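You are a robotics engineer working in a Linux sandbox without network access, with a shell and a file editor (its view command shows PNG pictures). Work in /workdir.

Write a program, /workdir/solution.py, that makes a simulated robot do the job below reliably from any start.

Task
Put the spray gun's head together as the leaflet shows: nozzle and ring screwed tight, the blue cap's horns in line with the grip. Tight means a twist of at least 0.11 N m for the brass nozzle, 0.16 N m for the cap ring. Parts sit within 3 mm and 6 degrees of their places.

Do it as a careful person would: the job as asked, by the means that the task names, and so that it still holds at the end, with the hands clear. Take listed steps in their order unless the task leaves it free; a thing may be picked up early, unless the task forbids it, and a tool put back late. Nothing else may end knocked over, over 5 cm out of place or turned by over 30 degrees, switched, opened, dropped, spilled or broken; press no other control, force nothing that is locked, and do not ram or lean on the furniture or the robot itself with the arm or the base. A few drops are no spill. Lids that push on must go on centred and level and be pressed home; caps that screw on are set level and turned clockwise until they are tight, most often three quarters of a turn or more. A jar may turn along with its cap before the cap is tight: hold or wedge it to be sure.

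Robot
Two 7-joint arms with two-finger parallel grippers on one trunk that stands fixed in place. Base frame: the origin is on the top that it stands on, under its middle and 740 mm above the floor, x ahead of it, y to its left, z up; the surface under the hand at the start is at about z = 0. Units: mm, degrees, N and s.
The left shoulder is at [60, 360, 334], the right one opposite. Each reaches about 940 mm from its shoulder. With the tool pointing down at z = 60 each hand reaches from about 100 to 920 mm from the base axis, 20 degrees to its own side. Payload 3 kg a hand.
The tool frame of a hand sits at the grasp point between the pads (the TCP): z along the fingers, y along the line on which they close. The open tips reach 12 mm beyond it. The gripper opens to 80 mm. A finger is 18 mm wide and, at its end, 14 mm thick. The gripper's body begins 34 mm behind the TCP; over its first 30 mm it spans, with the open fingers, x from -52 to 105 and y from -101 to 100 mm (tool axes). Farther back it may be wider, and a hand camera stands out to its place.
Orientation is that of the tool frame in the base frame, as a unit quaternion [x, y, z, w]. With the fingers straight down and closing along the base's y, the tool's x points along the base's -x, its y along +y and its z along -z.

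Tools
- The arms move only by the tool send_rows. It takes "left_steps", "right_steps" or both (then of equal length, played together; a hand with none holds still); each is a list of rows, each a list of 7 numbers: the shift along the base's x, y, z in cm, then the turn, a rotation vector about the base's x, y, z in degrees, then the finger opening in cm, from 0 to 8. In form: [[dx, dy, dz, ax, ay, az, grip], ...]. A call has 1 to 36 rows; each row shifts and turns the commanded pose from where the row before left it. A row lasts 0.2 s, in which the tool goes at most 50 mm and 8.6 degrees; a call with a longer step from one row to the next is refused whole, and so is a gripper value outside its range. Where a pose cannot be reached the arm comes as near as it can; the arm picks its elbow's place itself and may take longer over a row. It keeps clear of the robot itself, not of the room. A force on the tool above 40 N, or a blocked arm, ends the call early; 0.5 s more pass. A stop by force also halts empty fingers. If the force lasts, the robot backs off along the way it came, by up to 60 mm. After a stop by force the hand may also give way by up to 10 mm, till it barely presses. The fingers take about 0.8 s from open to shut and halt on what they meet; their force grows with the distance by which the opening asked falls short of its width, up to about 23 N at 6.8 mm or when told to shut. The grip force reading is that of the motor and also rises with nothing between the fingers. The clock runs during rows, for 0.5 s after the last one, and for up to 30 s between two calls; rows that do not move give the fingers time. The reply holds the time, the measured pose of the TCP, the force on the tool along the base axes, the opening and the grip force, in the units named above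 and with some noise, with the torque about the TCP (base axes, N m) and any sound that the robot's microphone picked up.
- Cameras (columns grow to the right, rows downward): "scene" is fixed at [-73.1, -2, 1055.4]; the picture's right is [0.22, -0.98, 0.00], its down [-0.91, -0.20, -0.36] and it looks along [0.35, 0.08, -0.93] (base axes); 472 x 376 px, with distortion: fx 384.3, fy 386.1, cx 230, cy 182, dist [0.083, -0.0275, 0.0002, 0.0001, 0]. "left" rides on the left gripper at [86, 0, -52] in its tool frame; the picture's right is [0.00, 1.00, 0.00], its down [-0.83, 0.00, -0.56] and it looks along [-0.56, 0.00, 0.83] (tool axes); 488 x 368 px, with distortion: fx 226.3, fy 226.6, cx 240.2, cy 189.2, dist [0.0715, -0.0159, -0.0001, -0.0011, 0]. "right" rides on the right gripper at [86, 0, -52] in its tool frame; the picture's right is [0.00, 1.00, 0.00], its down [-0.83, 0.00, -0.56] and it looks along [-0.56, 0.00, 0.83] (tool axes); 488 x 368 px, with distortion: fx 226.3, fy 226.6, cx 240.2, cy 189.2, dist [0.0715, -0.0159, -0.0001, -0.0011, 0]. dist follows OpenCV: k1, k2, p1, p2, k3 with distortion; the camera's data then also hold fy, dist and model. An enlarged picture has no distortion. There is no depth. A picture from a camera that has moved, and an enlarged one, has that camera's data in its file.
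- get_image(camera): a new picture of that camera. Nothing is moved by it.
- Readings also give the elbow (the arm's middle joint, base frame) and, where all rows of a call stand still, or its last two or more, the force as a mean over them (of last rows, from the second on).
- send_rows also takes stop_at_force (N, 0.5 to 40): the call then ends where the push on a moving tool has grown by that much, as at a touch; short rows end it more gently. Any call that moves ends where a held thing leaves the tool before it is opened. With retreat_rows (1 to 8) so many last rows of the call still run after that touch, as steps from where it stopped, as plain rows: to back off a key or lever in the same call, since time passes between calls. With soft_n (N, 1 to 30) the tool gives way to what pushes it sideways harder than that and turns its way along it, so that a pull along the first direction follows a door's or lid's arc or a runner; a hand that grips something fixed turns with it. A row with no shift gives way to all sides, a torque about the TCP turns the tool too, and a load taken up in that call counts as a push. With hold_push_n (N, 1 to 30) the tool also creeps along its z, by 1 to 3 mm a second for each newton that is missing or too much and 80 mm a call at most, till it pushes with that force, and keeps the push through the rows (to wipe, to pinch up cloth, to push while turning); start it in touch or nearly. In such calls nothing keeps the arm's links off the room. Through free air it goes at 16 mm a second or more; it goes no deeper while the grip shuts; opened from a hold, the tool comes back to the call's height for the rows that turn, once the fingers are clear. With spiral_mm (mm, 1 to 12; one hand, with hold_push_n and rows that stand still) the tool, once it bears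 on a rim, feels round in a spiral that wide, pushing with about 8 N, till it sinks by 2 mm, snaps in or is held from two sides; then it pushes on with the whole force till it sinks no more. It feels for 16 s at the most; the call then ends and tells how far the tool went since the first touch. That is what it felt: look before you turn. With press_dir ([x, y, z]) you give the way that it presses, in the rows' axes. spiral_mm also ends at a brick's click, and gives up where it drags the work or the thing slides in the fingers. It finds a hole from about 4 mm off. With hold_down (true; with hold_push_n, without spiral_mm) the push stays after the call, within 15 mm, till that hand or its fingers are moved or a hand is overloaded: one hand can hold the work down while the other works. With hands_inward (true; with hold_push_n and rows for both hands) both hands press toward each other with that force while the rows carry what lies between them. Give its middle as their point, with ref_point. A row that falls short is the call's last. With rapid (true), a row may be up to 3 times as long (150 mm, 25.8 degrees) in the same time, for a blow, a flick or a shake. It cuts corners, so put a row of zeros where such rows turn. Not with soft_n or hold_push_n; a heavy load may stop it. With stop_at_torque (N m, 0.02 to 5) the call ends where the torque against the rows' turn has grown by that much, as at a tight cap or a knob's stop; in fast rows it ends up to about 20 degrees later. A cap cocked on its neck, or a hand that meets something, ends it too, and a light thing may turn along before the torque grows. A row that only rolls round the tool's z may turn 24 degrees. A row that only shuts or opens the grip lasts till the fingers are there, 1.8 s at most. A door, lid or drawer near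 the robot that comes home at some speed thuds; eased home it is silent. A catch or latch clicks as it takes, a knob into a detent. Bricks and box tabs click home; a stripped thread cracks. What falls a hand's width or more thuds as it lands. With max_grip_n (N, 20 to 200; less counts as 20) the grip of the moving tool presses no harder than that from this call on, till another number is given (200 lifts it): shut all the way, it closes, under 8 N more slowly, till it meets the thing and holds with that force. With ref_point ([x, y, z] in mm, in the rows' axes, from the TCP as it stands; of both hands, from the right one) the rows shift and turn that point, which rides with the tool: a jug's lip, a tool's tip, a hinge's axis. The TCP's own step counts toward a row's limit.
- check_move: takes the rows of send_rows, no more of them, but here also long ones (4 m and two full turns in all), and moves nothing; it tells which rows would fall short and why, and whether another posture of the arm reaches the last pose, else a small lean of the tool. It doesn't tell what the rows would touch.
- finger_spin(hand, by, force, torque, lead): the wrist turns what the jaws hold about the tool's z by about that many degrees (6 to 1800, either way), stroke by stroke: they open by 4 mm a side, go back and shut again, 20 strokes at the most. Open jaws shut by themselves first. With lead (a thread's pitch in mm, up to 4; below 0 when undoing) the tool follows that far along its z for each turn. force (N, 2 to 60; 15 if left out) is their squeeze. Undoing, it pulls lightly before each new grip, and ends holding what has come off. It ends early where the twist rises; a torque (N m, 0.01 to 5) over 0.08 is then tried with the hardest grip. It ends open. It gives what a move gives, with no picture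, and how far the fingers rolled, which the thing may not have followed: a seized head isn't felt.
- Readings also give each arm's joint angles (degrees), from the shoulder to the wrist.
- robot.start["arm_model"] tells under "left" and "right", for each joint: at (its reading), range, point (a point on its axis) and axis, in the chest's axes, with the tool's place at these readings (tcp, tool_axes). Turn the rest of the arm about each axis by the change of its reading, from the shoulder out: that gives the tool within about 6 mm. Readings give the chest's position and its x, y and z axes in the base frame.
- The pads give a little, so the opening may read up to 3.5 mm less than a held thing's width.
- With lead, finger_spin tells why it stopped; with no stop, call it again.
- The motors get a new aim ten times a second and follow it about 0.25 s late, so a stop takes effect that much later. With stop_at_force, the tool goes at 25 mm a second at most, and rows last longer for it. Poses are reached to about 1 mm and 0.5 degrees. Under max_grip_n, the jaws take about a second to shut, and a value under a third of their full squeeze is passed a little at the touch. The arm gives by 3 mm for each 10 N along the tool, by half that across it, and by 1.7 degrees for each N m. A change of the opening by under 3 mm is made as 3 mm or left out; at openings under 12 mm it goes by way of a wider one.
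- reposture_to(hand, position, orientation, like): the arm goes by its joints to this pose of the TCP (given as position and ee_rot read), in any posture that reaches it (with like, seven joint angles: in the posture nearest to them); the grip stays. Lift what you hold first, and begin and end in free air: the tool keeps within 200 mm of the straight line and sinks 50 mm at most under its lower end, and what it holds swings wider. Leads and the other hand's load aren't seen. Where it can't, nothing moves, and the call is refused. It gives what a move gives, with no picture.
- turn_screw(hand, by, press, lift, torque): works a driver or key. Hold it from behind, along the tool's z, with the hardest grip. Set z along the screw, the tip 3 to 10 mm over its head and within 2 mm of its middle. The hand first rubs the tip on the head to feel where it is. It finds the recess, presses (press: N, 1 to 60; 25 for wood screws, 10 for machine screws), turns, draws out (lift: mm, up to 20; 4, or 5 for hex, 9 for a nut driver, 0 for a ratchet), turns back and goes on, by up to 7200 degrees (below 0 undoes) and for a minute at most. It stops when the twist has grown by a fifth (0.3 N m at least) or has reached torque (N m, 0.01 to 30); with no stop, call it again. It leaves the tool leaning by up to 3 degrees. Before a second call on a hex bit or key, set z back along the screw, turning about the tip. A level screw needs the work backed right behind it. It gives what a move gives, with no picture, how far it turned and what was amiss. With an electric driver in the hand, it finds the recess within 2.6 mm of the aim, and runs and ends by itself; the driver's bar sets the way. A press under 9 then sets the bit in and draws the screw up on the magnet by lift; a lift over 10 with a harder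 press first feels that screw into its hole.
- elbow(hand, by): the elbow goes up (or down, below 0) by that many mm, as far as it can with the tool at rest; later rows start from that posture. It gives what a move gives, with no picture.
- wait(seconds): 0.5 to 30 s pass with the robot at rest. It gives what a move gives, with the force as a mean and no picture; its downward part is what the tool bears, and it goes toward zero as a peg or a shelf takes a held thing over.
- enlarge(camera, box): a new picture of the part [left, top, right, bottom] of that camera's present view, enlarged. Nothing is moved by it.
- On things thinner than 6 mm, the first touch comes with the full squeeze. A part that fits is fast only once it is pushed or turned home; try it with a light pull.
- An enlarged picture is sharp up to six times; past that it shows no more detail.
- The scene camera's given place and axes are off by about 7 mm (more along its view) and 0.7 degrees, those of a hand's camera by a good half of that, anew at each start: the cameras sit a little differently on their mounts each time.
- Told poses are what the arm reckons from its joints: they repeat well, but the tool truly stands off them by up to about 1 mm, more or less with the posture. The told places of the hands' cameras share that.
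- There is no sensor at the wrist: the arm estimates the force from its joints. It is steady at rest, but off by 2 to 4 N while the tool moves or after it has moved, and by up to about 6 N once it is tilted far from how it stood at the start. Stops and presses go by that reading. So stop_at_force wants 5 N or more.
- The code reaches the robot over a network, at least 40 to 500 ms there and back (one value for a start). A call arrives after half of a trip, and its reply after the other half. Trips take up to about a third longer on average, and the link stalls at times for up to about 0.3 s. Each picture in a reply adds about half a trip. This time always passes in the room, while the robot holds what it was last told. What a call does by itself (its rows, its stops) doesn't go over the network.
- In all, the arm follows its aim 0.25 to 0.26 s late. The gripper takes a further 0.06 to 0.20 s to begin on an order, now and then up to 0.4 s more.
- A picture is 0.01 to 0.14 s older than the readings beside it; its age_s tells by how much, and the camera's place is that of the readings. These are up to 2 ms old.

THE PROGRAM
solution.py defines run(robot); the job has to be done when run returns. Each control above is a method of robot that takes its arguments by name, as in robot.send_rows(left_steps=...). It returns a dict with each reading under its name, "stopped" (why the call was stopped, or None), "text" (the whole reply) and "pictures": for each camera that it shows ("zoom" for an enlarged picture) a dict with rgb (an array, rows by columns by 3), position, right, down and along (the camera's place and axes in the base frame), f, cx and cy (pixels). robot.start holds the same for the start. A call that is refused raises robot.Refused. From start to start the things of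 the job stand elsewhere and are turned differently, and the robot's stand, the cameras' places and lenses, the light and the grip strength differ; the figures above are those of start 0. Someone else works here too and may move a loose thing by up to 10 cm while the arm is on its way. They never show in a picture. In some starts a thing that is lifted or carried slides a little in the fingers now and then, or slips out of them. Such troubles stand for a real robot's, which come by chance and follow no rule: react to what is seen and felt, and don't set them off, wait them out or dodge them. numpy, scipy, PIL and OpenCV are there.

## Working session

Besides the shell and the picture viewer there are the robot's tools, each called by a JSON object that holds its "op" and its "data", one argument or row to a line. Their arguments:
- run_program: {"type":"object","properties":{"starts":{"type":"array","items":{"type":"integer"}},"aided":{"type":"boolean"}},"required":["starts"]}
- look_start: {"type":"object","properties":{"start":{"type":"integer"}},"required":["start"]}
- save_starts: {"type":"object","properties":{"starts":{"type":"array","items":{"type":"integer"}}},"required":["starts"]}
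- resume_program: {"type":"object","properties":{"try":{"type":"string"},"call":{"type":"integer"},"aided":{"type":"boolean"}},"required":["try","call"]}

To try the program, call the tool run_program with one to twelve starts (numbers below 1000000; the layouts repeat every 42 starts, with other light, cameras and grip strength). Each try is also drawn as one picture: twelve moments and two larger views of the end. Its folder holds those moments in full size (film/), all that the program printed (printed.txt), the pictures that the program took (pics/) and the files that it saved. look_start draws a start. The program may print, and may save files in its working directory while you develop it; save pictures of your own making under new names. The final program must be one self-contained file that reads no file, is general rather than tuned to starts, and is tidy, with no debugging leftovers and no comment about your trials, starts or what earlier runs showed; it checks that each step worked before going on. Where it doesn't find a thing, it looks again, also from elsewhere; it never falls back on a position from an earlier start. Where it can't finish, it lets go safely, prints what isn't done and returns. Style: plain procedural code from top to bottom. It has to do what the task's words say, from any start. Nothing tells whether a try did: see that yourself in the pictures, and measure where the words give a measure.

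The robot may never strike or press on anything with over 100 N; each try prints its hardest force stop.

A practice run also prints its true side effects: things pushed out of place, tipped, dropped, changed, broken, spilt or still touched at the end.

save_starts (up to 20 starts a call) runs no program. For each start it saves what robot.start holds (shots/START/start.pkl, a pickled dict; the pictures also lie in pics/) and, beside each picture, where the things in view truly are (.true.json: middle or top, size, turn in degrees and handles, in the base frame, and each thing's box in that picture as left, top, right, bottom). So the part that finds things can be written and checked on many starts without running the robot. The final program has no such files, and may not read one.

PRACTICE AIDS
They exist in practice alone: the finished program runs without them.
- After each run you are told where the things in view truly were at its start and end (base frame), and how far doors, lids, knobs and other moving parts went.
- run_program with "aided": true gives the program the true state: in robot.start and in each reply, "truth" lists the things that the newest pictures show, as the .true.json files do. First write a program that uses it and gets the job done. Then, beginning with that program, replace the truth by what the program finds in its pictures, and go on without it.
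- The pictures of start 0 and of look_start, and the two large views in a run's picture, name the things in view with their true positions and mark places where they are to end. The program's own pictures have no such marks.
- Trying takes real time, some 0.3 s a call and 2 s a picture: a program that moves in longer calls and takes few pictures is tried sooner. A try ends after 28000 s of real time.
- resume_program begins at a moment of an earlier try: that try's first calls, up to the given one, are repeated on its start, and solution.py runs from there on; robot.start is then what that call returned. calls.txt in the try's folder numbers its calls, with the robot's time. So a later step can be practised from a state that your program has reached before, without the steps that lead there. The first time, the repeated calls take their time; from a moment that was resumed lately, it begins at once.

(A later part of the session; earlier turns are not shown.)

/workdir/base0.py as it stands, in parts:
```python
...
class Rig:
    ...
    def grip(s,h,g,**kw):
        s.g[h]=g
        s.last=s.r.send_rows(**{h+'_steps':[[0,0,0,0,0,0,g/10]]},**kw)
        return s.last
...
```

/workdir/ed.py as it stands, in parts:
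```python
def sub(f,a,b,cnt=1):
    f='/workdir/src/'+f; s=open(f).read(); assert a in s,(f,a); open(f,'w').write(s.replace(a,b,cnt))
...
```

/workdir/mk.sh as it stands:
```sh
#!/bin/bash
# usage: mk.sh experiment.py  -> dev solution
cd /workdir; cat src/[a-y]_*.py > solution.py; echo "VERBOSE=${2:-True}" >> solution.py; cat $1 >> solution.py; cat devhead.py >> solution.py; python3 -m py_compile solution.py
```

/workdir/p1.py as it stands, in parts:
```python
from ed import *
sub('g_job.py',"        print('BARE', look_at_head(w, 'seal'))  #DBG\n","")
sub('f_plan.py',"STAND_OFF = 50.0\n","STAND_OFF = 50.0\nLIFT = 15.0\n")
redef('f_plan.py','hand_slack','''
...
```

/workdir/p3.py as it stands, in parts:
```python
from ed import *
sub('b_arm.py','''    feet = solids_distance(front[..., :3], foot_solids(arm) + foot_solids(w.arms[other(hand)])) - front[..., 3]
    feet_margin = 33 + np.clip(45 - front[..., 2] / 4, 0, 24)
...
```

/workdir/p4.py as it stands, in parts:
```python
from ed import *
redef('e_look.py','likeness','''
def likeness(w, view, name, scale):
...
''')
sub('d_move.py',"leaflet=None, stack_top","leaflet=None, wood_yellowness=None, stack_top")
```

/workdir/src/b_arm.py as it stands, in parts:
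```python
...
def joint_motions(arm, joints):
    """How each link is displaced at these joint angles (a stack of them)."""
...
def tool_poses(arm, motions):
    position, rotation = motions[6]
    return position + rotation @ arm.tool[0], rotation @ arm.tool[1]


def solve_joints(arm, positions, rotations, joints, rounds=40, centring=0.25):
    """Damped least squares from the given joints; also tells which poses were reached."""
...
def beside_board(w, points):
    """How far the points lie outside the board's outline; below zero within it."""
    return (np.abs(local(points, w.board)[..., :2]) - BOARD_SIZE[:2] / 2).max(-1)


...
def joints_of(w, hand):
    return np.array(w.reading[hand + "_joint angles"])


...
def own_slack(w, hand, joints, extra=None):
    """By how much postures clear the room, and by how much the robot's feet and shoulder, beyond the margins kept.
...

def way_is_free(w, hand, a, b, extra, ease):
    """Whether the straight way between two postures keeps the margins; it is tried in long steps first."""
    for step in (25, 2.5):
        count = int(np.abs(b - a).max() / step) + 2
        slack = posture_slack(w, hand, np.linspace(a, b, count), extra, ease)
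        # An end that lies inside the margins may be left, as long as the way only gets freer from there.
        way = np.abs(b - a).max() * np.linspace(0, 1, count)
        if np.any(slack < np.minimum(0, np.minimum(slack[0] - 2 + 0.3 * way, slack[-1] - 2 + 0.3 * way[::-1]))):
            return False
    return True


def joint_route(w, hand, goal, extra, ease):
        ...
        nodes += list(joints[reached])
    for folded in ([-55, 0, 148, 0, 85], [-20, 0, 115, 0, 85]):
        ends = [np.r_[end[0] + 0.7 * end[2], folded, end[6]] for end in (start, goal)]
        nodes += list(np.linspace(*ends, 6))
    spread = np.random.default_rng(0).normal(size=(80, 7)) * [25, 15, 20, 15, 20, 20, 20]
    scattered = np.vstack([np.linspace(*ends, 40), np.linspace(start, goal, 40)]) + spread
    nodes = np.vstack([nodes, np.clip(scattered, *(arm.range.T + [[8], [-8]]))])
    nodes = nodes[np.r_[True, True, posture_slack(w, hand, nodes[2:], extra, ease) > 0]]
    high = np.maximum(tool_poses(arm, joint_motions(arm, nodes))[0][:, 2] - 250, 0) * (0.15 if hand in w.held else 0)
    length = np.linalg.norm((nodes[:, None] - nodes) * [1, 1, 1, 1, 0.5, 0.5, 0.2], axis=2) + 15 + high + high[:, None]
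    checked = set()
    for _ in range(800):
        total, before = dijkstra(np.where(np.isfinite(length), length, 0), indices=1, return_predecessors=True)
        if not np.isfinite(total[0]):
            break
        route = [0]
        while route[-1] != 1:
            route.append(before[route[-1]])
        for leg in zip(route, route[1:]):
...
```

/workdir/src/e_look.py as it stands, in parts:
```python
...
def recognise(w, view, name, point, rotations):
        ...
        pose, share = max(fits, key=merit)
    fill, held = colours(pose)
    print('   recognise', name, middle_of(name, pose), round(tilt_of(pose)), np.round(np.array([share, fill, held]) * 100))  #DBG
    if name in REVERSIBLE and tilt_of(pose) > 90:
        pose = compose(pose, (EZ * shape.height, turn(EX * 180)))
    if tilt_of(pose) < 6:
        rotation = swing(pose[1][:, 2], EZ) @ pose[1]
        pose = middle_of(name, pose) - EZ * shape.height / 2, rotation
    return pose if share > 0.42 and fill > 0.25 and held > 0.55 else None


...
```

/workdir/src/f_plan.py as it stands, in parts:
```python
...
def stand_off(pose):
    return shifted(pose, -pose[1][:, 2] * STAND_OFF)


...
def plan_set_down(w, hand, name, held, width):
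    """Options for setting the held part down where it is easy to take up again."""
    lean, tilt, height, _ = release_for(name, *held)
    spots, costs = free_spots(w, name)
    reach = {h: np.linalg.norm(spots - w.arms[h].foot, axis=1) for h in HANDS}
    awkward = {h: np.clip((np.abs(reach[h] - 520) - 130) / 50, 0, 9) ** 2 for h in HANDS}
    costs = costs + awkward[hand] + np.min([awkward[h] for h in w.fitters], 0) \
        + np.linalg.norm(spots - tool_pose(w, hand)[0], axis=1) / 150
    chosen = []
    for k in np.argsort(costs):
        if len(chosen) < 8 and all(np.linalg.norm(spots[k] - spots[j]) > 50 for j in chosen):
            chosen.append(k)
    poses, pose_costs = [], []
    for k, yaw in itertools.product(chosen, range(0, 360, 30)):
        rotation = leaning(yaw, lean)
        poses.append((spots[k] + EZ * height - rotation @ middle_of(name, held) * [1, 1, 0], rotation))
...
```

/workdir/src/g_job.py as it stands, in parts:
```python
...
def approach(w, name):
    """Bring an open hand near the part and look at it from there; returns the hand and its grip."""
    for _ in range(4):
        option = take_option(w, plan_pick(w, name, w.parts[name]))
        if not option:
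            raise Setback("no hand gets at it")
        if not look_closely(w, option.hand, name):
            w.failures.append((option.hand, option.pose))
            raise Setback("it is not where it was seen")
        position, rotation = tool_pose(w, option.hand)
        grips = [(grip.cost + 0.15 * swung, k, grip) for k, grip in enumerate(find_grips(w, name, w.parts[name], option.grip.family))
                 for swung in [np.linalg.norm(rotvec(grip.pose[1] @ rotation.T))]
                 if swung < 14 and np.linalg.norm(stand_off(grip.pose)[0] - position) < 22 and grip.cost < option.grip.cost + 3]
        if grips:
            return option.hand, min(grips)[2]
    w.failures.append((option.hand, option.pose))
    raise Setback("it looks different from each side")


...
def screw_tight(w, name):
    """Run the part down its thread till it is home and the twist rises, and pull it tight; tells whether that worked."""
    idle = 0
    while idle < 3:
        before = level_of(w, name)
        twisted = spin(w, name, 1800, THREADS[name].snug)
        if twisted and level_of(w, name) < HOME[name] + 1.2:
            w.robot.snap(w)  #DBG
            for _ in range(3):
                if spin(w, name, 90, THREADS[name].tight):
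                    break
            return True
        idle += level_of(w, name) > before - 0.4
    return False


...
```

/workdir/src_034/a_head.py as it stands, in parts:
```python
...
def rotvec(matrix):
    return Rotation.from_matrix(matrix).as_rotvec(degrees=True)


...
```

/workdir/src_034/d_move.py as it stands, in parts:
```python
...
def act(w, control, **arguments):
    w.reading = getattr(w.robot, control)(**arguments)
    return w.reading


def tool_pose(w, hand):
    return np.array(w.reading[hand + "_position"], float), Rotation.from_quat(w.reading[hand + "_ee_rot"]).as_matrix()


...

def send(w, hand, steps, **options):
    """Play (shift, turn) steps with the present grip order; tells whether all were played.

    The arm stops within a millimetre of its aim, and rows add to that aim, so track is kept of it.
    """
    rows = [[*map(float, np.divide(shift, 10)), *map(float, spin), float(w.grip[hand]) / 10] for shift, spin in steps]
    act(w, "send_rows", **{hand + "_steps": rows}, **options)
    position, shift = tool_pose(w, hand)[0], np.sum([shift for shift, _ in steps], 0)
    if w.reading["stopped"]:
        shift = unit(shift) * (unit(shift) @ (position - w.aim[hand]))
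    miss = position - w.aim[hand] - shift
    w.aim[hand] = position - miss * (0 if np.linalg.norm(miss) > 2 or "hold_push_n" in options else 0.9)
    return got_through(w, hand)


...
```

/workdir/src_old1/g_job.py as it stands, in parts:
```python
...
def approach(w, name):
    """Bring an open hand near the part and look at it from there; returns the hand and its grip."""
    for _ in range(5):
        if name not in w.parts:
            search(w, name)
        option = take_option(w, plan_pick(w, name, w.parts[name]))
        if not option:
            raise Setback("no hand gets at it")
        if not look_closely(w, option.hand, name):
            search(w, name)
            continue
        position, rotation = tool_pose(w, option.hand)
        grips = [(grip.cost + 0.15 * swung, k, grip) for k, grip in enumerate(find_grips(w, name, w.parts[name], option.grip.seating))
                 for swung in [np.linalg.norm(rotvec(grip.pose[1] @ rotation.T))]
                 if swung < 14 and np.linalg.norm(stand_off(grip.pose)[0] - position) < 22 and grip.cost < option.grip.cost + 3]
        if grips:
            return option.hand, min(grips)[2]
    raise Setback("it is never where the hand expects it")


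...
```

```bash
cd /workdir; cp -r src src_035; cat ed.py; python3 - <<'EOF'
from ed import *
sub('e_look.py','return pose if share > 0.42 and fill > 0.25 and held > 0.55 else None','return pose if share > 0.42 and fill > 0.1 and 3 * share + fill + held > 3 else None')
sub('e_look.py','''    for _ in range(3):
        _, peak''','''    for _ in range(5):
        _, peak''')
sub('f_plan.py','np.linalg.norm(spots - tool_pose(w, hand)[0], axis=1) / 150','np.linalg.norm(spots - tool_pose(w, hand)[0], axis=1) / 65')
sub('b_arm.py','''    high = np.maximum(tool_poses(arm, joint_motions(arm, nodes))[0][:, 2] - 250, 0) * (0.15 if hand in w.held else 0)
    length = np.linalg.norm((nodes[:, None] - nodes) * [1, 1, 1, 1, 0.5, 0.5, 0.2], axis=2) + 15 + high + high[:, None]
''','''    places, risk = tool_poses(arm, joint_motions(arm, nodes))[0], np.zeros(len(nodes))
    if hand in w.held:
        # A part is carried low and over the board, so that it stays within reach if it falls.
        risk = 0.15 * np.maximum(places[:, 2] - 180, 0) + 0.4 * np.maximum(beside_board(w, places) - 20, 0)
    length = np.linalg.norm((nodes[:, None] - nodes) * [1, 1, 1, 1, 0.5, 0.5, 0.2], axis=2) + 15 + risk + risk[:, None]
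''')
sub('g_job.py','''        if grips:
            return option.hand, min(grips)[2]
''','''        for _, _, grip in sorted(grips):
            if within_reach(w, option.hand, [stand_off(grip.pose), grip.pose]):
                return option.hand, grip
''')
sub('b_arm.py','''def way_is_free(''','''def within_reach(w, hand, poses):
    """Whether the arm gets from its present posture through these nearby poses, clear of the robot itself."""
    joints = joints_of(w, hand)[None]
    for position, rotation in poses:
        joints, reached = solve_joints(w.arms[hand], position[None], rotation[None], joints, 10, 0.0)
        if not reached[0] or own_slack(w, hand, joints)[1][0] < -10:
            return False
    return True


def way_is_free(''')
EOF
grep -n "q\[" runs/035_start36/dbg.txt | grep -i "out of reach\|itself\|short" | cut -c1-420; grep -h "out of reach\|keeps clear\|as far as" runs/03[45]_*/dbg.txt | cut -c1-480 | head -20
```

```text
def sub(f,a,b,cnt=1):
    f='/workdir/src/'+f; s=open(f).read(); assert a in s,(f,a); open(f,'w').write(s.replace(a,b,cnt))
def redef(f,name,new):
    """replace a top-level def"""
    import re
    f='/workdir/src/'+f; s=open(f).read(); a=s.index('def '+name+'(')
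    m=re.search(r'\n\n\n(?=\S)',s[a:]); b=a+m.start() if m else len(s.rstrip('\n'))
    open(f,'w').write(s[:a]+new.strip('\n')+s[b:])
79:  [75] 110.0 send_r l  p[288.3, -295.6, 71.9] F[-0.9, -1.1, 0.5] T[0.16, -0.02, -0.08] w33.4/0.0 q[46, 65, 44, 67, -45, 82, -181]  ['left hand out of reach, approached as far as the arm can: row 2 (row 2: the arm would meet the other arm; short by 3.0 mm and 3.0 degrees)']
80:  [76] 110.8 send_r l {'stop_at_force': 20} p[288.3, -295.8, 72.1] F[-1.3, -0.8, 1.5] T[0.11, -0.04, -0.01] w33.4/0.0 q[46, 65, 44, 67, -45, 82, -181]  ['left hand out of reach, approached as far as the arm can: row 1 (row 1: the arm would meet the other arm; short by 4.0 mm and 3.0 degrees)']
  [102] 224.7 send_r r  p[131.4, 126.3, 56.2] F[2.8, -1.4, 2.8] T[0.04, 0.65, -0.13] w33.3/0.0 q[44, 29, 40, 138, -104, 43, -40]  ["right hand out of reach, approached as far as the arm can: row 2 (row 2: the arm would meet the robot's body; short by 3.0 mm and 4.0 degrees)"]
  [103] 225.6 send_r r {'stop_at_force': 20} p[131.2, 126.4, 56.2] F[2.8, -1.5, 2.8] T[0.04, 0.66, -0.12] w33.3/0.1 q[44, 29, 40, 138, -104, 43, -40]  ["right hand out of reach, approached as far as the arm can: row 1 (row 1: the arm would meet the robot's body; short by 3.0 mm and 4.0 degrees)"]
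  [75] 110.0 send_r l  p[288.3, -295.6, 71.9] F[-0.9, -1.1, 0.5] T[0.16, -0.02, -0.08] w33.4/0.0 q[46, 65, 44, 67, -45, 82, -181]  ['left hand out of reach, approached as far as the arm can: row 2 (row 2: the arm would meet the other arm; short by 3.0 mm and 3.0 degrees)']
  [76] 110.8 send_r l {'stop_at_force': 20} p[288.3, -295.8, 72.1] F[-1.3, -0.8, 1.5] T[0.11, -0.04, -0.01] w33.4/0.0 q[46, 65, 44, 67, -45, 82, -181]  ['left hand out of reach, approached as far as the arm can: row 1 (row 1: the arm would meet the other arm; short by 4.0 mm and 3.0 degrees)']
  [86] 158.5 send_r r {'stop_at_force': 20} p[155.4, 98.0, 81.1] F[0.9, 1.5, -1.1] T[0.0, 0.25, 0.05] w18.7/23.0 q[61, 24, 18, 126, -14, 54, -181]  ['right hand out of reach, approached as far as the arm can: row 1 (row 1: the arm would meet the other arm; short by 11.0 mm and 0.0 degrees)']
  [172] 385.6 send_r l {'stop_at_force': 12} p[155.6, -254.5, 35.2] F[0.6, 0.0, 0.6] T[-0.05, 0.06, -0.14] w41.4/0.1 q[53, 44, 26, 110, 1, 31, -93]  ["left hand out of reach, approached as far as the arm can: row 5 (row 5: the arm would meet the robot's body; short by 4.0 mm and 0.0 degrees)"]
  [58] 113.5 send_r l {'stop_at_force': 12} p[213.5, 334.9, 26.5] F[-0.1, 1.4, 0.7] T[-0.07, -0.02, 0.23] w32.9/0.0 q[16, 11, -14, 171, 31, 38, -22]  ["left hand out of reach, approached as far as the arm can: row 7 (row 7: the arm would meet the robot's body; short by 6.0 mm and 0.0 degrees)"]
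  [80] 156.8 send_r l {'stop_at_force': 12} p[214.1, 334.9, 26.9] F[-0.1, 2.2, 2.3] T[-0.07, -0.16, 0.34] w32.9/0.0 q[16, 11, -13, 171, 30, 38, -21]  ["left hand out of reach, approached as far as the arm can: row 7 (row 7: the arm would meet the robot's body; short by 7.0 mm and 0.0 degrees)"]
  [198] 400.5 send_r l {'stop_at_force': 12} p[214.1, 335.4, 26.2] F[-0.4, 1.6, 0.9] T[-0.21, -0.09, 0.15] w32.9/0.0 q[16, 11, -13, 171, 31, 38, -22]  ["left hand out of reach, approached as far as the arm can: row 7 (row 7: the arm would meet the robot's body; short by 6.0 mm and 0.0 degrees)"]
```

```bash
cd /workdir; grep -l check_move e*.py; grep -h -A3 "check_move" e1[0-4].py | head -30; ls runs | grep ^022; cut -c1-600 runs/022_start3/printed.txt | head -12
```

```text
e1.py
e12.py
            r=robot._r.check_move(right_steps=[list(map(float,x)) for x in rows])
            out.append((rest,start,d,turn(tv)@turn(EZ*yaw)@R,r['text'],joints_of(w,'left')))
    pickle.dump((out,w.arms),open('probe.pkl','wb'))
022_start3
  [1] 1.7 wait r {'seconds': 1} p[553.2, -223.2, 427.1] F[-0.1, 0.0, 0.0] T[-0.02, 0.0, -0.01] w80.1/0.1 q[10, -9, 5, 115, 1, 74, 15]  ['head pan, tilt: [4.3, 67.8]']
  [4] 5.1 repost l  p[478.9, 424.4, 435.8] F[2.0, -0.4, 0.6] T[0.15, 0.35, -0.05] w80.1/0.1 q[-14, -25, 5, 129, 2, 76, -10] dq1  ['head pan, tilt: [4.3, 67.8]']
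  [5] 6.9 repost l  p[359.7, 611.1, 489.9] F[0.8, -0.2, -0.6] T[0.07, 0.03, 0.03] w80.1/0.0 q[-40, -30, 0, 125, 0, 85, -40] dq0  ['head pan, tilt: [4.3, 67.8]']
  [6] 9.8 repost r  p[329.9, 60.6, 329.9] F[1.0, 0.9, 2.3] T[-0.1, -0.02, 0.19] w80.1/0.1 q[54, -8, 3, 128, 1, 60, 87] dq3  ['head pan, tilt: [4.3, 67.8]']
dict_keys(['stopped', 'text', 'right hand would fall short', 'pictures']) right hand would fall short: row 1, 2, 3, 4, 5, 6, 7, 8, 9, 10, 11, 12, 13, 14, 15, 16, 17, 18, 19, 20, 21, 22, 23, 24, 25, 26, 27, 28, 29, 30, 31, 32, 33, 34 (row 1: the arm would meet the robot's body; short by 102.0 mm and 49.0 degrees; no clear posture reaches the last pose from here)
dict_keys(['stopped', 'text', 'right hand would fall short', 'pictures']) right hand would fall short: row 26, 27, 28, 29, 30, 31, 32, 33, 34 (row 26: the arm would meet the robot's body; short by 10.0 mm and 0.0 degrees; no clear posture reaches the last pose from here)
dict_keys(['stopped', 'text', 'right hand would fall short', 'pictures']) right hand would fall short: row 1, 2, 3, 4, 5, 6, 7, 8, 9, 10, 11, 12, 13, 14, 15, 16, 17, 18, 19, 20, 21, 22, 23, 24, 25, 26, 27, 28, 29, 30, 31, 32, 33, 34 (row 1: the arm would meet the robot's body; short by 30.0 mm and 23.0 degrees; no clear posture reaches the last pose from here)
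calls 6 pics 2 real 155 cpu 1
```

```bash
cd /workdir; python3 - <<'EOF'
from ed import *
import re
s=open('src/b_arm.py').read(); a=s.index('def within_reach('); b=s.index('def way_is_free('); open('src/b_arm.py','w').write(s[:a]+s[b:])
sub('d_move.py','''def send(w, hand, steps, **options):''','''def as_rows(w, hand, steps):
    return {hand + "_steps": [[*map(float, np.divide(shift, 10)), *map(float, spin), float(w.grip[hand]) / 10] for shift, spin in steps]}


def within_reach(w, hand, poses):
    """Whether the robot reckons that the hand gets through these poses from where it stands."""
    way = [tool_pose(w, hand), *poses]
    steps = [(b[0] - a[0], rotvec(b[1] @ a[1].T)) for a, b in zip(way, way[1:])]
    reply = w.robot.check_move(**as_rows(w, hand, steps))
    print('   CHECK', {k: v for k, v in reply.items() if k != 'truth'})  #DBG
    return "short by" not in reply["text"]


def send(w, hand, steps, **options):''')
sub('d_move.py','''    rows = [[*map(float, np.divide(shift, 10)), *map(float, spin), float(w.grip[hand]) / 10] for shift, spin in steps]
    act(w, "send_rows", **{hand + "_steps": rows}, **options)
''','''    act(w, "send_rows", **as_rows(w, hand, steps), **options)
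''')
sub('g_job.py','for _, _, grip in sorted(grips):','for _, _, grip in sorted(grips)[:5]:')
EOF
sed -n 4,26p src/g_job.py; ./mk.sh e0.py False
```

```text
def approach(w, name):
    """Bring an open hand near the part and look at it from there; returns the hand and its grip."""
    for _ in range(4):
        option = take_option(w, plan_pick(w, name, w.parts[name]))
        if not option:
            raise Setback("no hand gets at it")
        if not look_closely(w, option.hand, name):
            w.failures.append((option.hand, option.pose))
            raise Setback("it is not where it was seen")
        position, rotation = tool_pose(w, option.hand)
        grips = [(grip.cost + 0.15 * swung, k, grip) for k, grip in enumerate(find_grips(w, name, w.parts[name], option.grip.family))
                 for swung in [np.linalg.norm(rotvec(grip.pose[1] @ rotation.T))]
                 if swung < 14 and np.linalg.norm(stand_off(grip.pose)[0] - position) < 22 and grip.cost < option.grip.cost + 3]
        for _, _, grip in sorted(grips)[:5]:
            if within_reach(w, option.hand, [stand_off(grip.pose), grip.pose]):
                return option.hand, grip
    w.failures.append((option.hand, option.pose))
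    raise Setback("it looks different from each side")


def look_at_held(w, hand, name, also=()):
    """Check that the hand still has the part; returns its pose in the tool (None if unclear) and the view."""
```

```bash
cd /workdir; python3 - <<'EOF'
from ed import *
sub('g_job.py','''                return option.hand, grip
''','''                return option.hand, grip
        if grips:
            w.failures.append((option.hand, option.pose))
''')
EOF
./mk.sh e0.py False
```

```text
(no output)
```

{"op": "run_program", "data": {
  "starts": [105,100,101,102,103,104,106,107,108,109,110,111],
  "aided": true
}}

```text
start 105: the program ran to its end; ended at 690 s after 286 calls; force stops 0; side effects: none; picture: runs/036_start105/film.png
truly, at the start (base frame, mm): nozzle seal middle [209.0, 330.0, 10.0], turned -164.0 degrees; air baffle middle [286.0, 393.0, 14.0], turned 7.0 degrees; air cap middle [196.0, -100.0, 18.0], turned -84.0 degrees; brass nozzle middle [199.0, -32.0, 9.0], turned 128.0 degrees; cap ring middle [379.0, -15.0, 20.0], turned -143.0 degrees; spray gun leaflet middle [595.0, 162.0, 133.0], turned -86.0 degrees; spray gun middle [310.0, 163.0, 93.0], turned -90.0 degrees; spray gun work board middle [330.0, 150.0, 5.0], turned -90.0 degrees
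truly, at the end (base frame, mm): nozzle seal middle [311.0, 145.0, 153.0], turned -101.0 degrees; air baffle middle [311.0, 146.0, 154.0], turned -68.0 degrees; air cap middle [310.0, 145.0, 176.0], turned 89.0 degrees; brass nozzle middle [310.0, 145.0, 170.0], turned -176.0 degrees; cap ring middle [310.0, 145.0, 154.0], turned -161.0 degrees

start 100: the program ran to its end; ended at 651 s after 252 calls; force stops 0; side effects: none; picture: runs/036_start100/film.png
truly, at the start (base frame, mm): nozzle seal middle [85.0, 193.0, 5.0], turned 112.0 degrees; air baffle middle [375.0, 406.0, 5.0], turned -29.0 degrees; air cap middle [259.0, -130.0, 27.0], turned 152.0 degrees; brass nozzle middle [219.0, 175.0, 18.0], turned -19.0 degrees; cap ring middle [302.0, -62.0, 20.0], turned -161.0 degrees; spray gun leaflet middle [617.0, 164.0, 133.0], turned -92.0 degrees; spray gun middle [310.0, 113.0, 93.0], turned -90.0 degrees; spray gun work board middle [330.0, 100.0, 5.0], turned -90.0 degrees
truly, at the end (base frame, mm): air baffle middle [310.0, 95.0, 154.0], turned 12.0 degrees; air cap middle [310.0, 95.0, 176.0], turned 91.0 degrees; brass nozzle middle [310.0, 95.0, 170.0], turned -60.0 degrees; cap ring middle [310.0, 95.0, 154.0], turned -111.0 degrees

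start 101: the program ran to its end; ended at 613 s after 254 calls; force stops 0; side effects: none; picture: runs/036_start101/film.png
truly, at the start (base frame, mm): air baffle middle [279.0, 216.0, 14.0], turned -112.0 degrees; air cap middle [330.0, -165.0, 27.0], turned -20.0 degrees; cap ring middle [148.0, -43.0, 16.0], turned -14.0 degrees; spray gun leaflet middle [532.0, -53.0, 133.0], turned -87.0 degrees
truly, at the end (base frame, mm): air cap middle [260.0, -5.0, 176.0], turned 91.0 degrees; brass nozzle middle [260.0, -5.0, 170.0], turned 53.0 degrees; cap ring middle [260.0, -5.0, 154.0], turned 42.0 degrees

start 102: the program ran to its end; ended at 581 s after 254 calls; force stops 0; side effects: none; picture: runs/036_start102/film.png
truly, at the start (base frame, mm): nozzle seal middle [219.0, 158.0, 14.0], turned -177.0 degrees; air baffle middle [234.0, 268.0, 14.0], turned -107.0 degrees; air cap middle [481.0, 123.0, 14.0], turned 77.0 degrees; brass nozzle middle [400.0, 101.0, 18.0], turned 166.0 degrees; cap ring middle [257.0, -265.0, 20.0], turned 13.0 degrees; spray gun leaflet middle [610.0, -43.0, 133.0], turned -87.0 degrees; spray gun middle [310.0, 13.0, 93.0], turned -90.0 degrees
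truly, at the end (base frame, mm): air cap middle [310.0, -4.0, 176.0], turned -89.0 degrees; brass nozzle middle [310.0, -4.0, 170.0], turned 31.0 degrees; cap ring middle [310.0, -4.0, 154.0], turned 100.0 degrees

start 103: the program ran to its end; ended at 559 s after 223 calls; force stops 0; side effects: none; picture: runs/036_start103/film.png
truly, at the start (base frame, mm): nozzle seal middle [139.0, 44.0, 5.0], turned 74.0 degrees; air baffle middle [419.0, 3.0, 14.0], turned 94.0 degrees; air cap middle [417.0, 55.0, 27.0], turned 109.0 degrees; brass nozzle middle [167.0, 31.0, 9.0], turned -176.0 degrees; cap ring middle [334.0, -349.0, 16.0], turned 90.0 degrees; spray gun leaflet middle [600.0, -98.0, 133.0], turned -86.0 degrees; spray gun middle [310.0, -37.0, 93.0], turned -90.0 degrees; spray gun work board middle [330.0, -50.0, 5.0], turned -90.0 degrees
truly, at the end (base frame, mm): air baffle middle [310.0, -55.0, 154.0], turned 115.0 degrees; air cap middle [310.0, -55.0, 176.0], turned 90.0 degrees; brass nozzle middle [310.0, -55.0, 170.0], turned -73.0 degrees; cap ring middle [310.0, -55.0, 154.0], turned 89.0 degrees

start 104: the program ran to its end; ended at 482 s after 283 calls; force stops 0; side effects: none; picture: runs/036_start104/film.png
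truly, at the start (base frame, mm): nozzle seal middle [171.0, 152.0, 5.0], turned 144.0 degrees; air baffle middle [228.0, 235.0, 14.0], turned -110.0 degrees; air cap middle [225.0, -184.0, 27.0], turned -53.0 degrees; brass nozzle middle [224.0, -271.0, 18.0], turned -159.0 degrees; cap ring middle [302.0, -298.0, 16.0], turned -156.0 degrees; spray gun leaflet middle [571.0, 50.0, 133.0], turned -87.0 degrees; spray gun middle [310.0, 13.0, 93.0], turned -90.0 degrees; spray gun work board middle [330.0, 0.0, 5.0], turned -90.0 degrees
truly, at the end (base frame, mm): nozzle seal middle [310.0, -5.0, 154.0], turned 94.0 degrees; air baffle middle [228.0, 235.0, 14.0], turned -110.0 degrees; air cap middle [225.0, -184.0, 27.0], turned -53.0 degrees; brass nozzle middle [320.0, -128.0, 17.0], turned -141.0 degrees; cap ring middle [302.0, -298.0, 16.0], turned -157.0 degrees; spray gun middle [310.0, 14.0, 93.0], turned -90.0 degrees; spray gun work board middle [330.0, 0.0, 5.0], turned -90.0 degrees

start 106: the program ran to its end; ended at 481 s after 216 calls; force stops 0; side effects: none; picture: runs/036_start106/film.png
truly, at the start (base frame, mm): air baffle middle [448.0, 138.0, 13.0], turned -87.0 degrees; air cap middle [414.0, -103.0, 27.0], turned -110.0 degrees; brass nozzle middle [212.0, -51.0, 18.0], turned -89.0 degrees; cap ring middle [403.0, -242.0, 20.0], turned 77.0 degrees; spray gun leaflet middle [604.0, 4.0, 133.0], turned -83.0 degrees
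truly, at the end (base frame, mm): air cap middle [310.0, -5.0, 176.0], turned -91.0 degrees; brass nozzle middle [310.0, -5.0, 170.0], turned -67.0 degrees; cap ring middle [310.0, -5.0, 154.0], turned 80.0 degrees

start 107: the program ran to its end; ended at 554 s after 226 calls; force stops 0; side effects: none; picture: runs/036_start107/film.png
truly, at the start (base frame, mm): nozzle seal middle [229.0, 202.0, 14.0], turned -112.0 degrees; air baffle middle [254.0, 286.0, 11.0], turned -66.0 degrees; air cap middle [397.0, -310.0, 18.0], turned -99.0 degrees; brass nozzle middle [206.0, 57.0, 9.0], turned 19.0 degrees; cap ring middle [418.0, 92.0, 20.0], turned -81.0 degrees; spray gun leaflet middle [620.0, 41.0, 133.0], turned -92.0 degrees; spray gun middle [310.0, 13.0, 93.0], turned -90.0 degrees; spray gun work board middle [330.0, 0.0, 5.0], turned -90.0 degrees
truly, at the end (base frame, mm): air cap middle [310.0, -5.0, 176.0], turned -90.0 degrees; brass nozzle middle [310.0, -5.0, 170.0], turned -119.0 degrees; cap ring middle [310.0, -5.0, 154.0], turned -111.0 degrees

start 108: the program ran to its end; ended at 24 s after 21 calls; force stops 0; side effects: none; picture: runs/036_start108/film.png
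truly, at the start (base frame, mm): nozzle seal middle [157.0, -198.0, 9.0], turned 91.0 degrees; air baffle middle [221.0, -64.0, 11.0], turned -117.0 degrees; air cap middle [364.0, -541.0, 27.0], turned 34.0 degrees; brass nozzle middle [346.0, -309.0, 18.0], turned -155.0 degrees; cap ring middle [282.0, -642.0, 17.0], turned 18.0 degrees; spray gun middle [260.0, -337.0, 93.0], turned -90.0 degrees; spray gun work board middle [280.0, -350.0, 5.0], turned -90.0 degrees; spray gun leaflet middle [561.0, -347.0, 133.0], turned -89.0 degrees
truly, at the end (base frame, mm): nozzle seal middle [157.0, -198.0, 9.0], turned 91.0 degrees; air baffle middle [221.0, -64.0, 11.0], turned -117.0 degrees; air cap middle [364.0, -541.0, 27.0], turned 34.0 degrees; brass nozzle middle [346.0, -309.0, 18.0], turned -155.0 degrees; cap ring middle [282.0, -642.0, 17.0], turned 18.0 degrees; spray gun middle [260.0, -337.0, 93.0], turned -90.0 degrees; spray gun leaflet middle [561.0, -347.0, 133.0], turned -89.0 degrees

start 109: the program ran to its end; ended at 689 s after 308 calls; force stops 0; side effects: none; picture: runs/036_start109/film.png
truly, at the start (base frame, mm): nozzle seal middle [216.0, 144.0, 14.0], turned -68.0 degrees; air baffle middle [209.0, 266.0, 11.0], turned -27.0 degrees; air cap middle [335.0, -176.0, 27.0], turned 99.0 degrees; brass nozzle middle [214.0, -84.0, 18.0], turned -102.0 degrees; cap ring middle [418.0, -55.0, 20.0], turned -165.0 degrees; spray gun leaflet middle [570.0, -29.0, 133.0], turned -89.0 degrees; spray gun middle [310.0, 13.0, 93.0], turned -90.0 degrees; spray gun work board middle [330.0, 0.0, 5.0], turned -90.0 degrees
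truly, at the end (base frame, mm): air baffle middle [310.0, -6.0, 154.0], turned -94.0 degrees; air cap middle [309.0, -5.0, 176.0], turned 89.0 degrees; brass nozzle middle [310.0, -5.0, 170.0], turned -113.0 degrees; cap ring middle [310.0, -5.0, 154.0], turned 145.0 degrees

start 110: the program ran to its end; ended at 485 s after 198 calls; force stops 0; side effects: none; picture: runs/036_start110/film.png
truly, at the start (base frame, mm): air baffle middle [376.0, 312.0, 14.0], turned 37.0 degrees; air cap middle [371.0, -80.0, 27.0], turned -144.0 degrees; cap ring middle [169.0, -40.0, 20.0], turned -21.0 degrees; spray gun leaflet middle [546.0, 7.0, 133.0], turned -93.0 degrees
truly, at the end (base frame, mm): air baffle middle [261.0, 46.0, 154.0], turned 39.0 degrees; air cap middle [260.0, 45.0, 176.0], turned -91.0 degrees; cap ring middle [260.0, 45.0, 154.0], turned -11.0 degrees

start 111: the program ran to its end; ended at 660 s after 217 calls; force stops 0; side effects: none; picture: runs/036_start111/film.png
truly, at the start (base frame, mm): nozzle seal middle [284.0, 287.0, 14.0], turned -95.0 degrees; air baffle middle [418.0, 262.0, 14.0], turned 117.0 degrees; air cap middle [197.0, 118.0, 22.0], turned 104.0 degrees; brass nozzle middle [196.0, 187.0, 9.0], turned -44.0 degrees; cap ring middle [283.0, -156.0, 20.0], turned 36.0 degrees; spray gun leaflet middle [580.0, 51.0, 133.0], turned -93.0 degrees; spray gun middle [310.0, 113.0, 93.0], turned -90.0 degrees; spray gun work board middle [330.0, 100.0, 5.0], turned -90.0 degrees
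truly, at the end (base frame, mm): air baffle middle [311.0, 96.0, 154.0], turned 129.0 degrees; air cap middle [311.0, 95.0, 176.0], turned 90.0 degrees; cap ring middle [310.0, 95.0, 154.0], turned 14.0 degrees
```

```bash
cd /workdir; python3 sm.py 036; cut -c1-260 runs/036_start108/dbg.txt; grep -h CHECK runs/036_*/dbg.txt | cut -c1-250 | sort | uniq -c | sort -rn | head
```

```text
100: <22 The seal: it is not where it was seen> seaR @ nozR* nozR* nozR @ s1062t s32t bafL* bafL capL h2.6 h0.1 rinL* rinL s970 s111t s1t h0.3 OK
101: seaR @ nozL* nozL* nozR s1143t s90 s90 s90 bafR @ capL @ h3.3 h0.2 rinL s970 s86t s1t h0.7 OK
102: seaR @ <47 The nozzle: it is not where it was seen> nozR* nozR* nozR @ s1104t s2t bafR capR* capR* capR @ h-3.1 h2.3 h1.7 rinL @ s1072t s2t h0.9 OK
103: seaR @ nozR* nozR @ s1122t s90 s53t bafL @ capL @ h3.0 h6.2 h-0.4 rinL* rinL s1051t s1t h0.1 OK
104: seaR @ nozL* <71 The nozzle: it is not where it was seen> nozL* nozL* nozL* [122 3] dq4 stopped (left hand): the held thing left the tool; the commanded pose is now the measured one ['heard: ] <123 The nozzle: it has slipped out of the fingers> <125 The nozzle: no hand gets at it> <146 The nozzle: no hand gets at it> <165 The nozzle: no hand gets at it> <184 The nozzle: no hand gets at it> <203 The nozzle: no hand gets at it> <222 The nozzle: no hand gets at it> <241 The nozzle: no hand gets at it> <260 The nozzle: no hand gets at it> <279 The nozzle: no hand gets at it> <279 Stopping: the nozzle could not be put on. Not done: nozzle, baffle, cap, ring.>
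105: <11 The seal: no hand gets at it> seaL* seaL @ nozR* nozR* [105 180] stopped in row 5 (right hand): the held thing left the tool; the commanded pose is now the measured one [] <106 The nozzle: it has slipped out of the fingers> nozR* nozR s960 s107t s90 s2t <181 The baffle: it is not where it was seen> bafR @ capL @ h-1.1 rinR s1050 s11t s1t h-2.7 OK
106: seaR [30 160] stopped in row 4 (right hand): the held thing left the tool; the commanded pose is now the measured one [] <31 The seal: it has slipped out of the fingers> seaR @ nozR* nozR s1077t s22t bafR* bafR capR h3.5 h-0.2 rinL s1062t s1t h-0.9 OK
107: seaR @ nozR* [50 8] stopped in row 5 (right hand): the held thing left the tool; the commanded pose is now the measured one ['s] <51 The nozzle: it has slipped out of the fingers> nozR* nozR @ s1093t s2t bafR* bafR @ capL h-0.1 rinL s1030 s92t s2t h1.3 OK
108: <13 Stopping: no hand gets to the gun's head. Not done: seal, nozzle, baffle, cap, ring.>
109: seaR @ nozL* [60 39] stopped in row 1 (left hand): the held thing left the tool; the commanded pose is now the measured one ['s] <61 The nozzle: it has slipped out of the fingers> nozL* nozL* nozL* [111 1] stopped in row 5 (left hand): the held thing left the tool; the commanded pose is now the measured one ['st] <112 The nozzle: it has slipped out of the fingers> nozL* [128 7] stopped in row 5 (left hand): the held thing left the tool; the commanded pose is now the measured one ['st] <129 The nozzle: it has slipped out of the fingers> nozL* nozL s1062t s60t bafR* bafR capL h1.9 h1.1 <266 The ring: it is not where it was seen> rinL s1062t s2t h-1.0 OK
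110: seaR @ nozL* nozL s1092t s2t bafR @ capR h-5.5 h0.1 rinR s970 s88t s1t h-2.1 OK
111: seaR @ nozR* nozR* nozR s1078t s90 s90 s11t bafR capR @ h0.3 rinL s970 s87t s1t h0.5 OK
  [1] 1.6 wait r {'seconds': 1} p[327.5, -457.7, 340.1] F[0.3, -0.5, 0.0] T[0.06, 0.05, 0.03] w79.9/0.0 q[-16, -51, -4, 160, -3, 70, -18]  
  [8] 6.2 repost r  p[382.0, -387.7, 537.7] F[1.2, -1.2, 1.6] T[0.16, 0.06, -0.03] w79.9/0.1 q[-4, -40, -1, 125, 0, 95, -39] dq1  
  [9] 8.0 repost l  p[332.6, 1.0, 445.5] F[-0.1, -0.3, 0.2] T[0.12, -0.25, 0.25] w79.9/0.1 q[36, -6, 6, 108, 22, 102, 42] dq5  
  [11] 10.9 repost l  p[434.2, 312.4, 461.2] F[-0.8, 0.7, 0.4] T[0.05, -0.15, 0.19] w79.9/0.0 q[-2, -26, 3, 124, 11, 93, 1] dq0  
  [12] 12.9 repost l  p[298.7, 561.0, 457.4] F[-0.1, 0.8, 2.4] T[0.01, 0.1, 0.23] w79.9/0.0 q[-41, -45, 0, 140, 0, 85, -40] dq1  
  [13] 15.0 repost r  p[331.6, -292.1, 455.7] F[-0.1, -1.7, 1.9] T[0.08, -0.3, -0.15] w79.9/0.1 q[14, -29, -4, 127, 5, 113, 12] dq1  
   recognise seal [ 156.  -197.9    9.3] 33 [72. 72. 97.]
   recognise nozzle [ 345.1 -309.6   18.3] 90 [59. 95. 99.]
   recognise baffle [220.  -63.8  10.1] 26 [ 82.  85. 100.]
   recognise cap [ 362.6 -541.5   26.9] 0 [ 78.  87. 100.]
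   recognise ring [ 280.3 -643.4   16.2] 15 [ 83. 100.  90.]
Stopping: no hand gets to the gun's head. Not done: seal, nozzle, baffle, cap, ring.
calls 21 pics 15 real 42 cpu 8
     87    CHECK {'stopped': None, 'text': 'every row is in reach', 'every row is in reach': '', 'pictures': {}}
      1    CHECK {'stopped': None, 'text': "left hand would fall short: row 2 (row 2: the arm would meet the robot's body; short by 8.0 mm and 0.0 degrees; no clear posture reaches the last pose from here; it does with the tool turned by [-10.0, 10.0, 4.0] d
```

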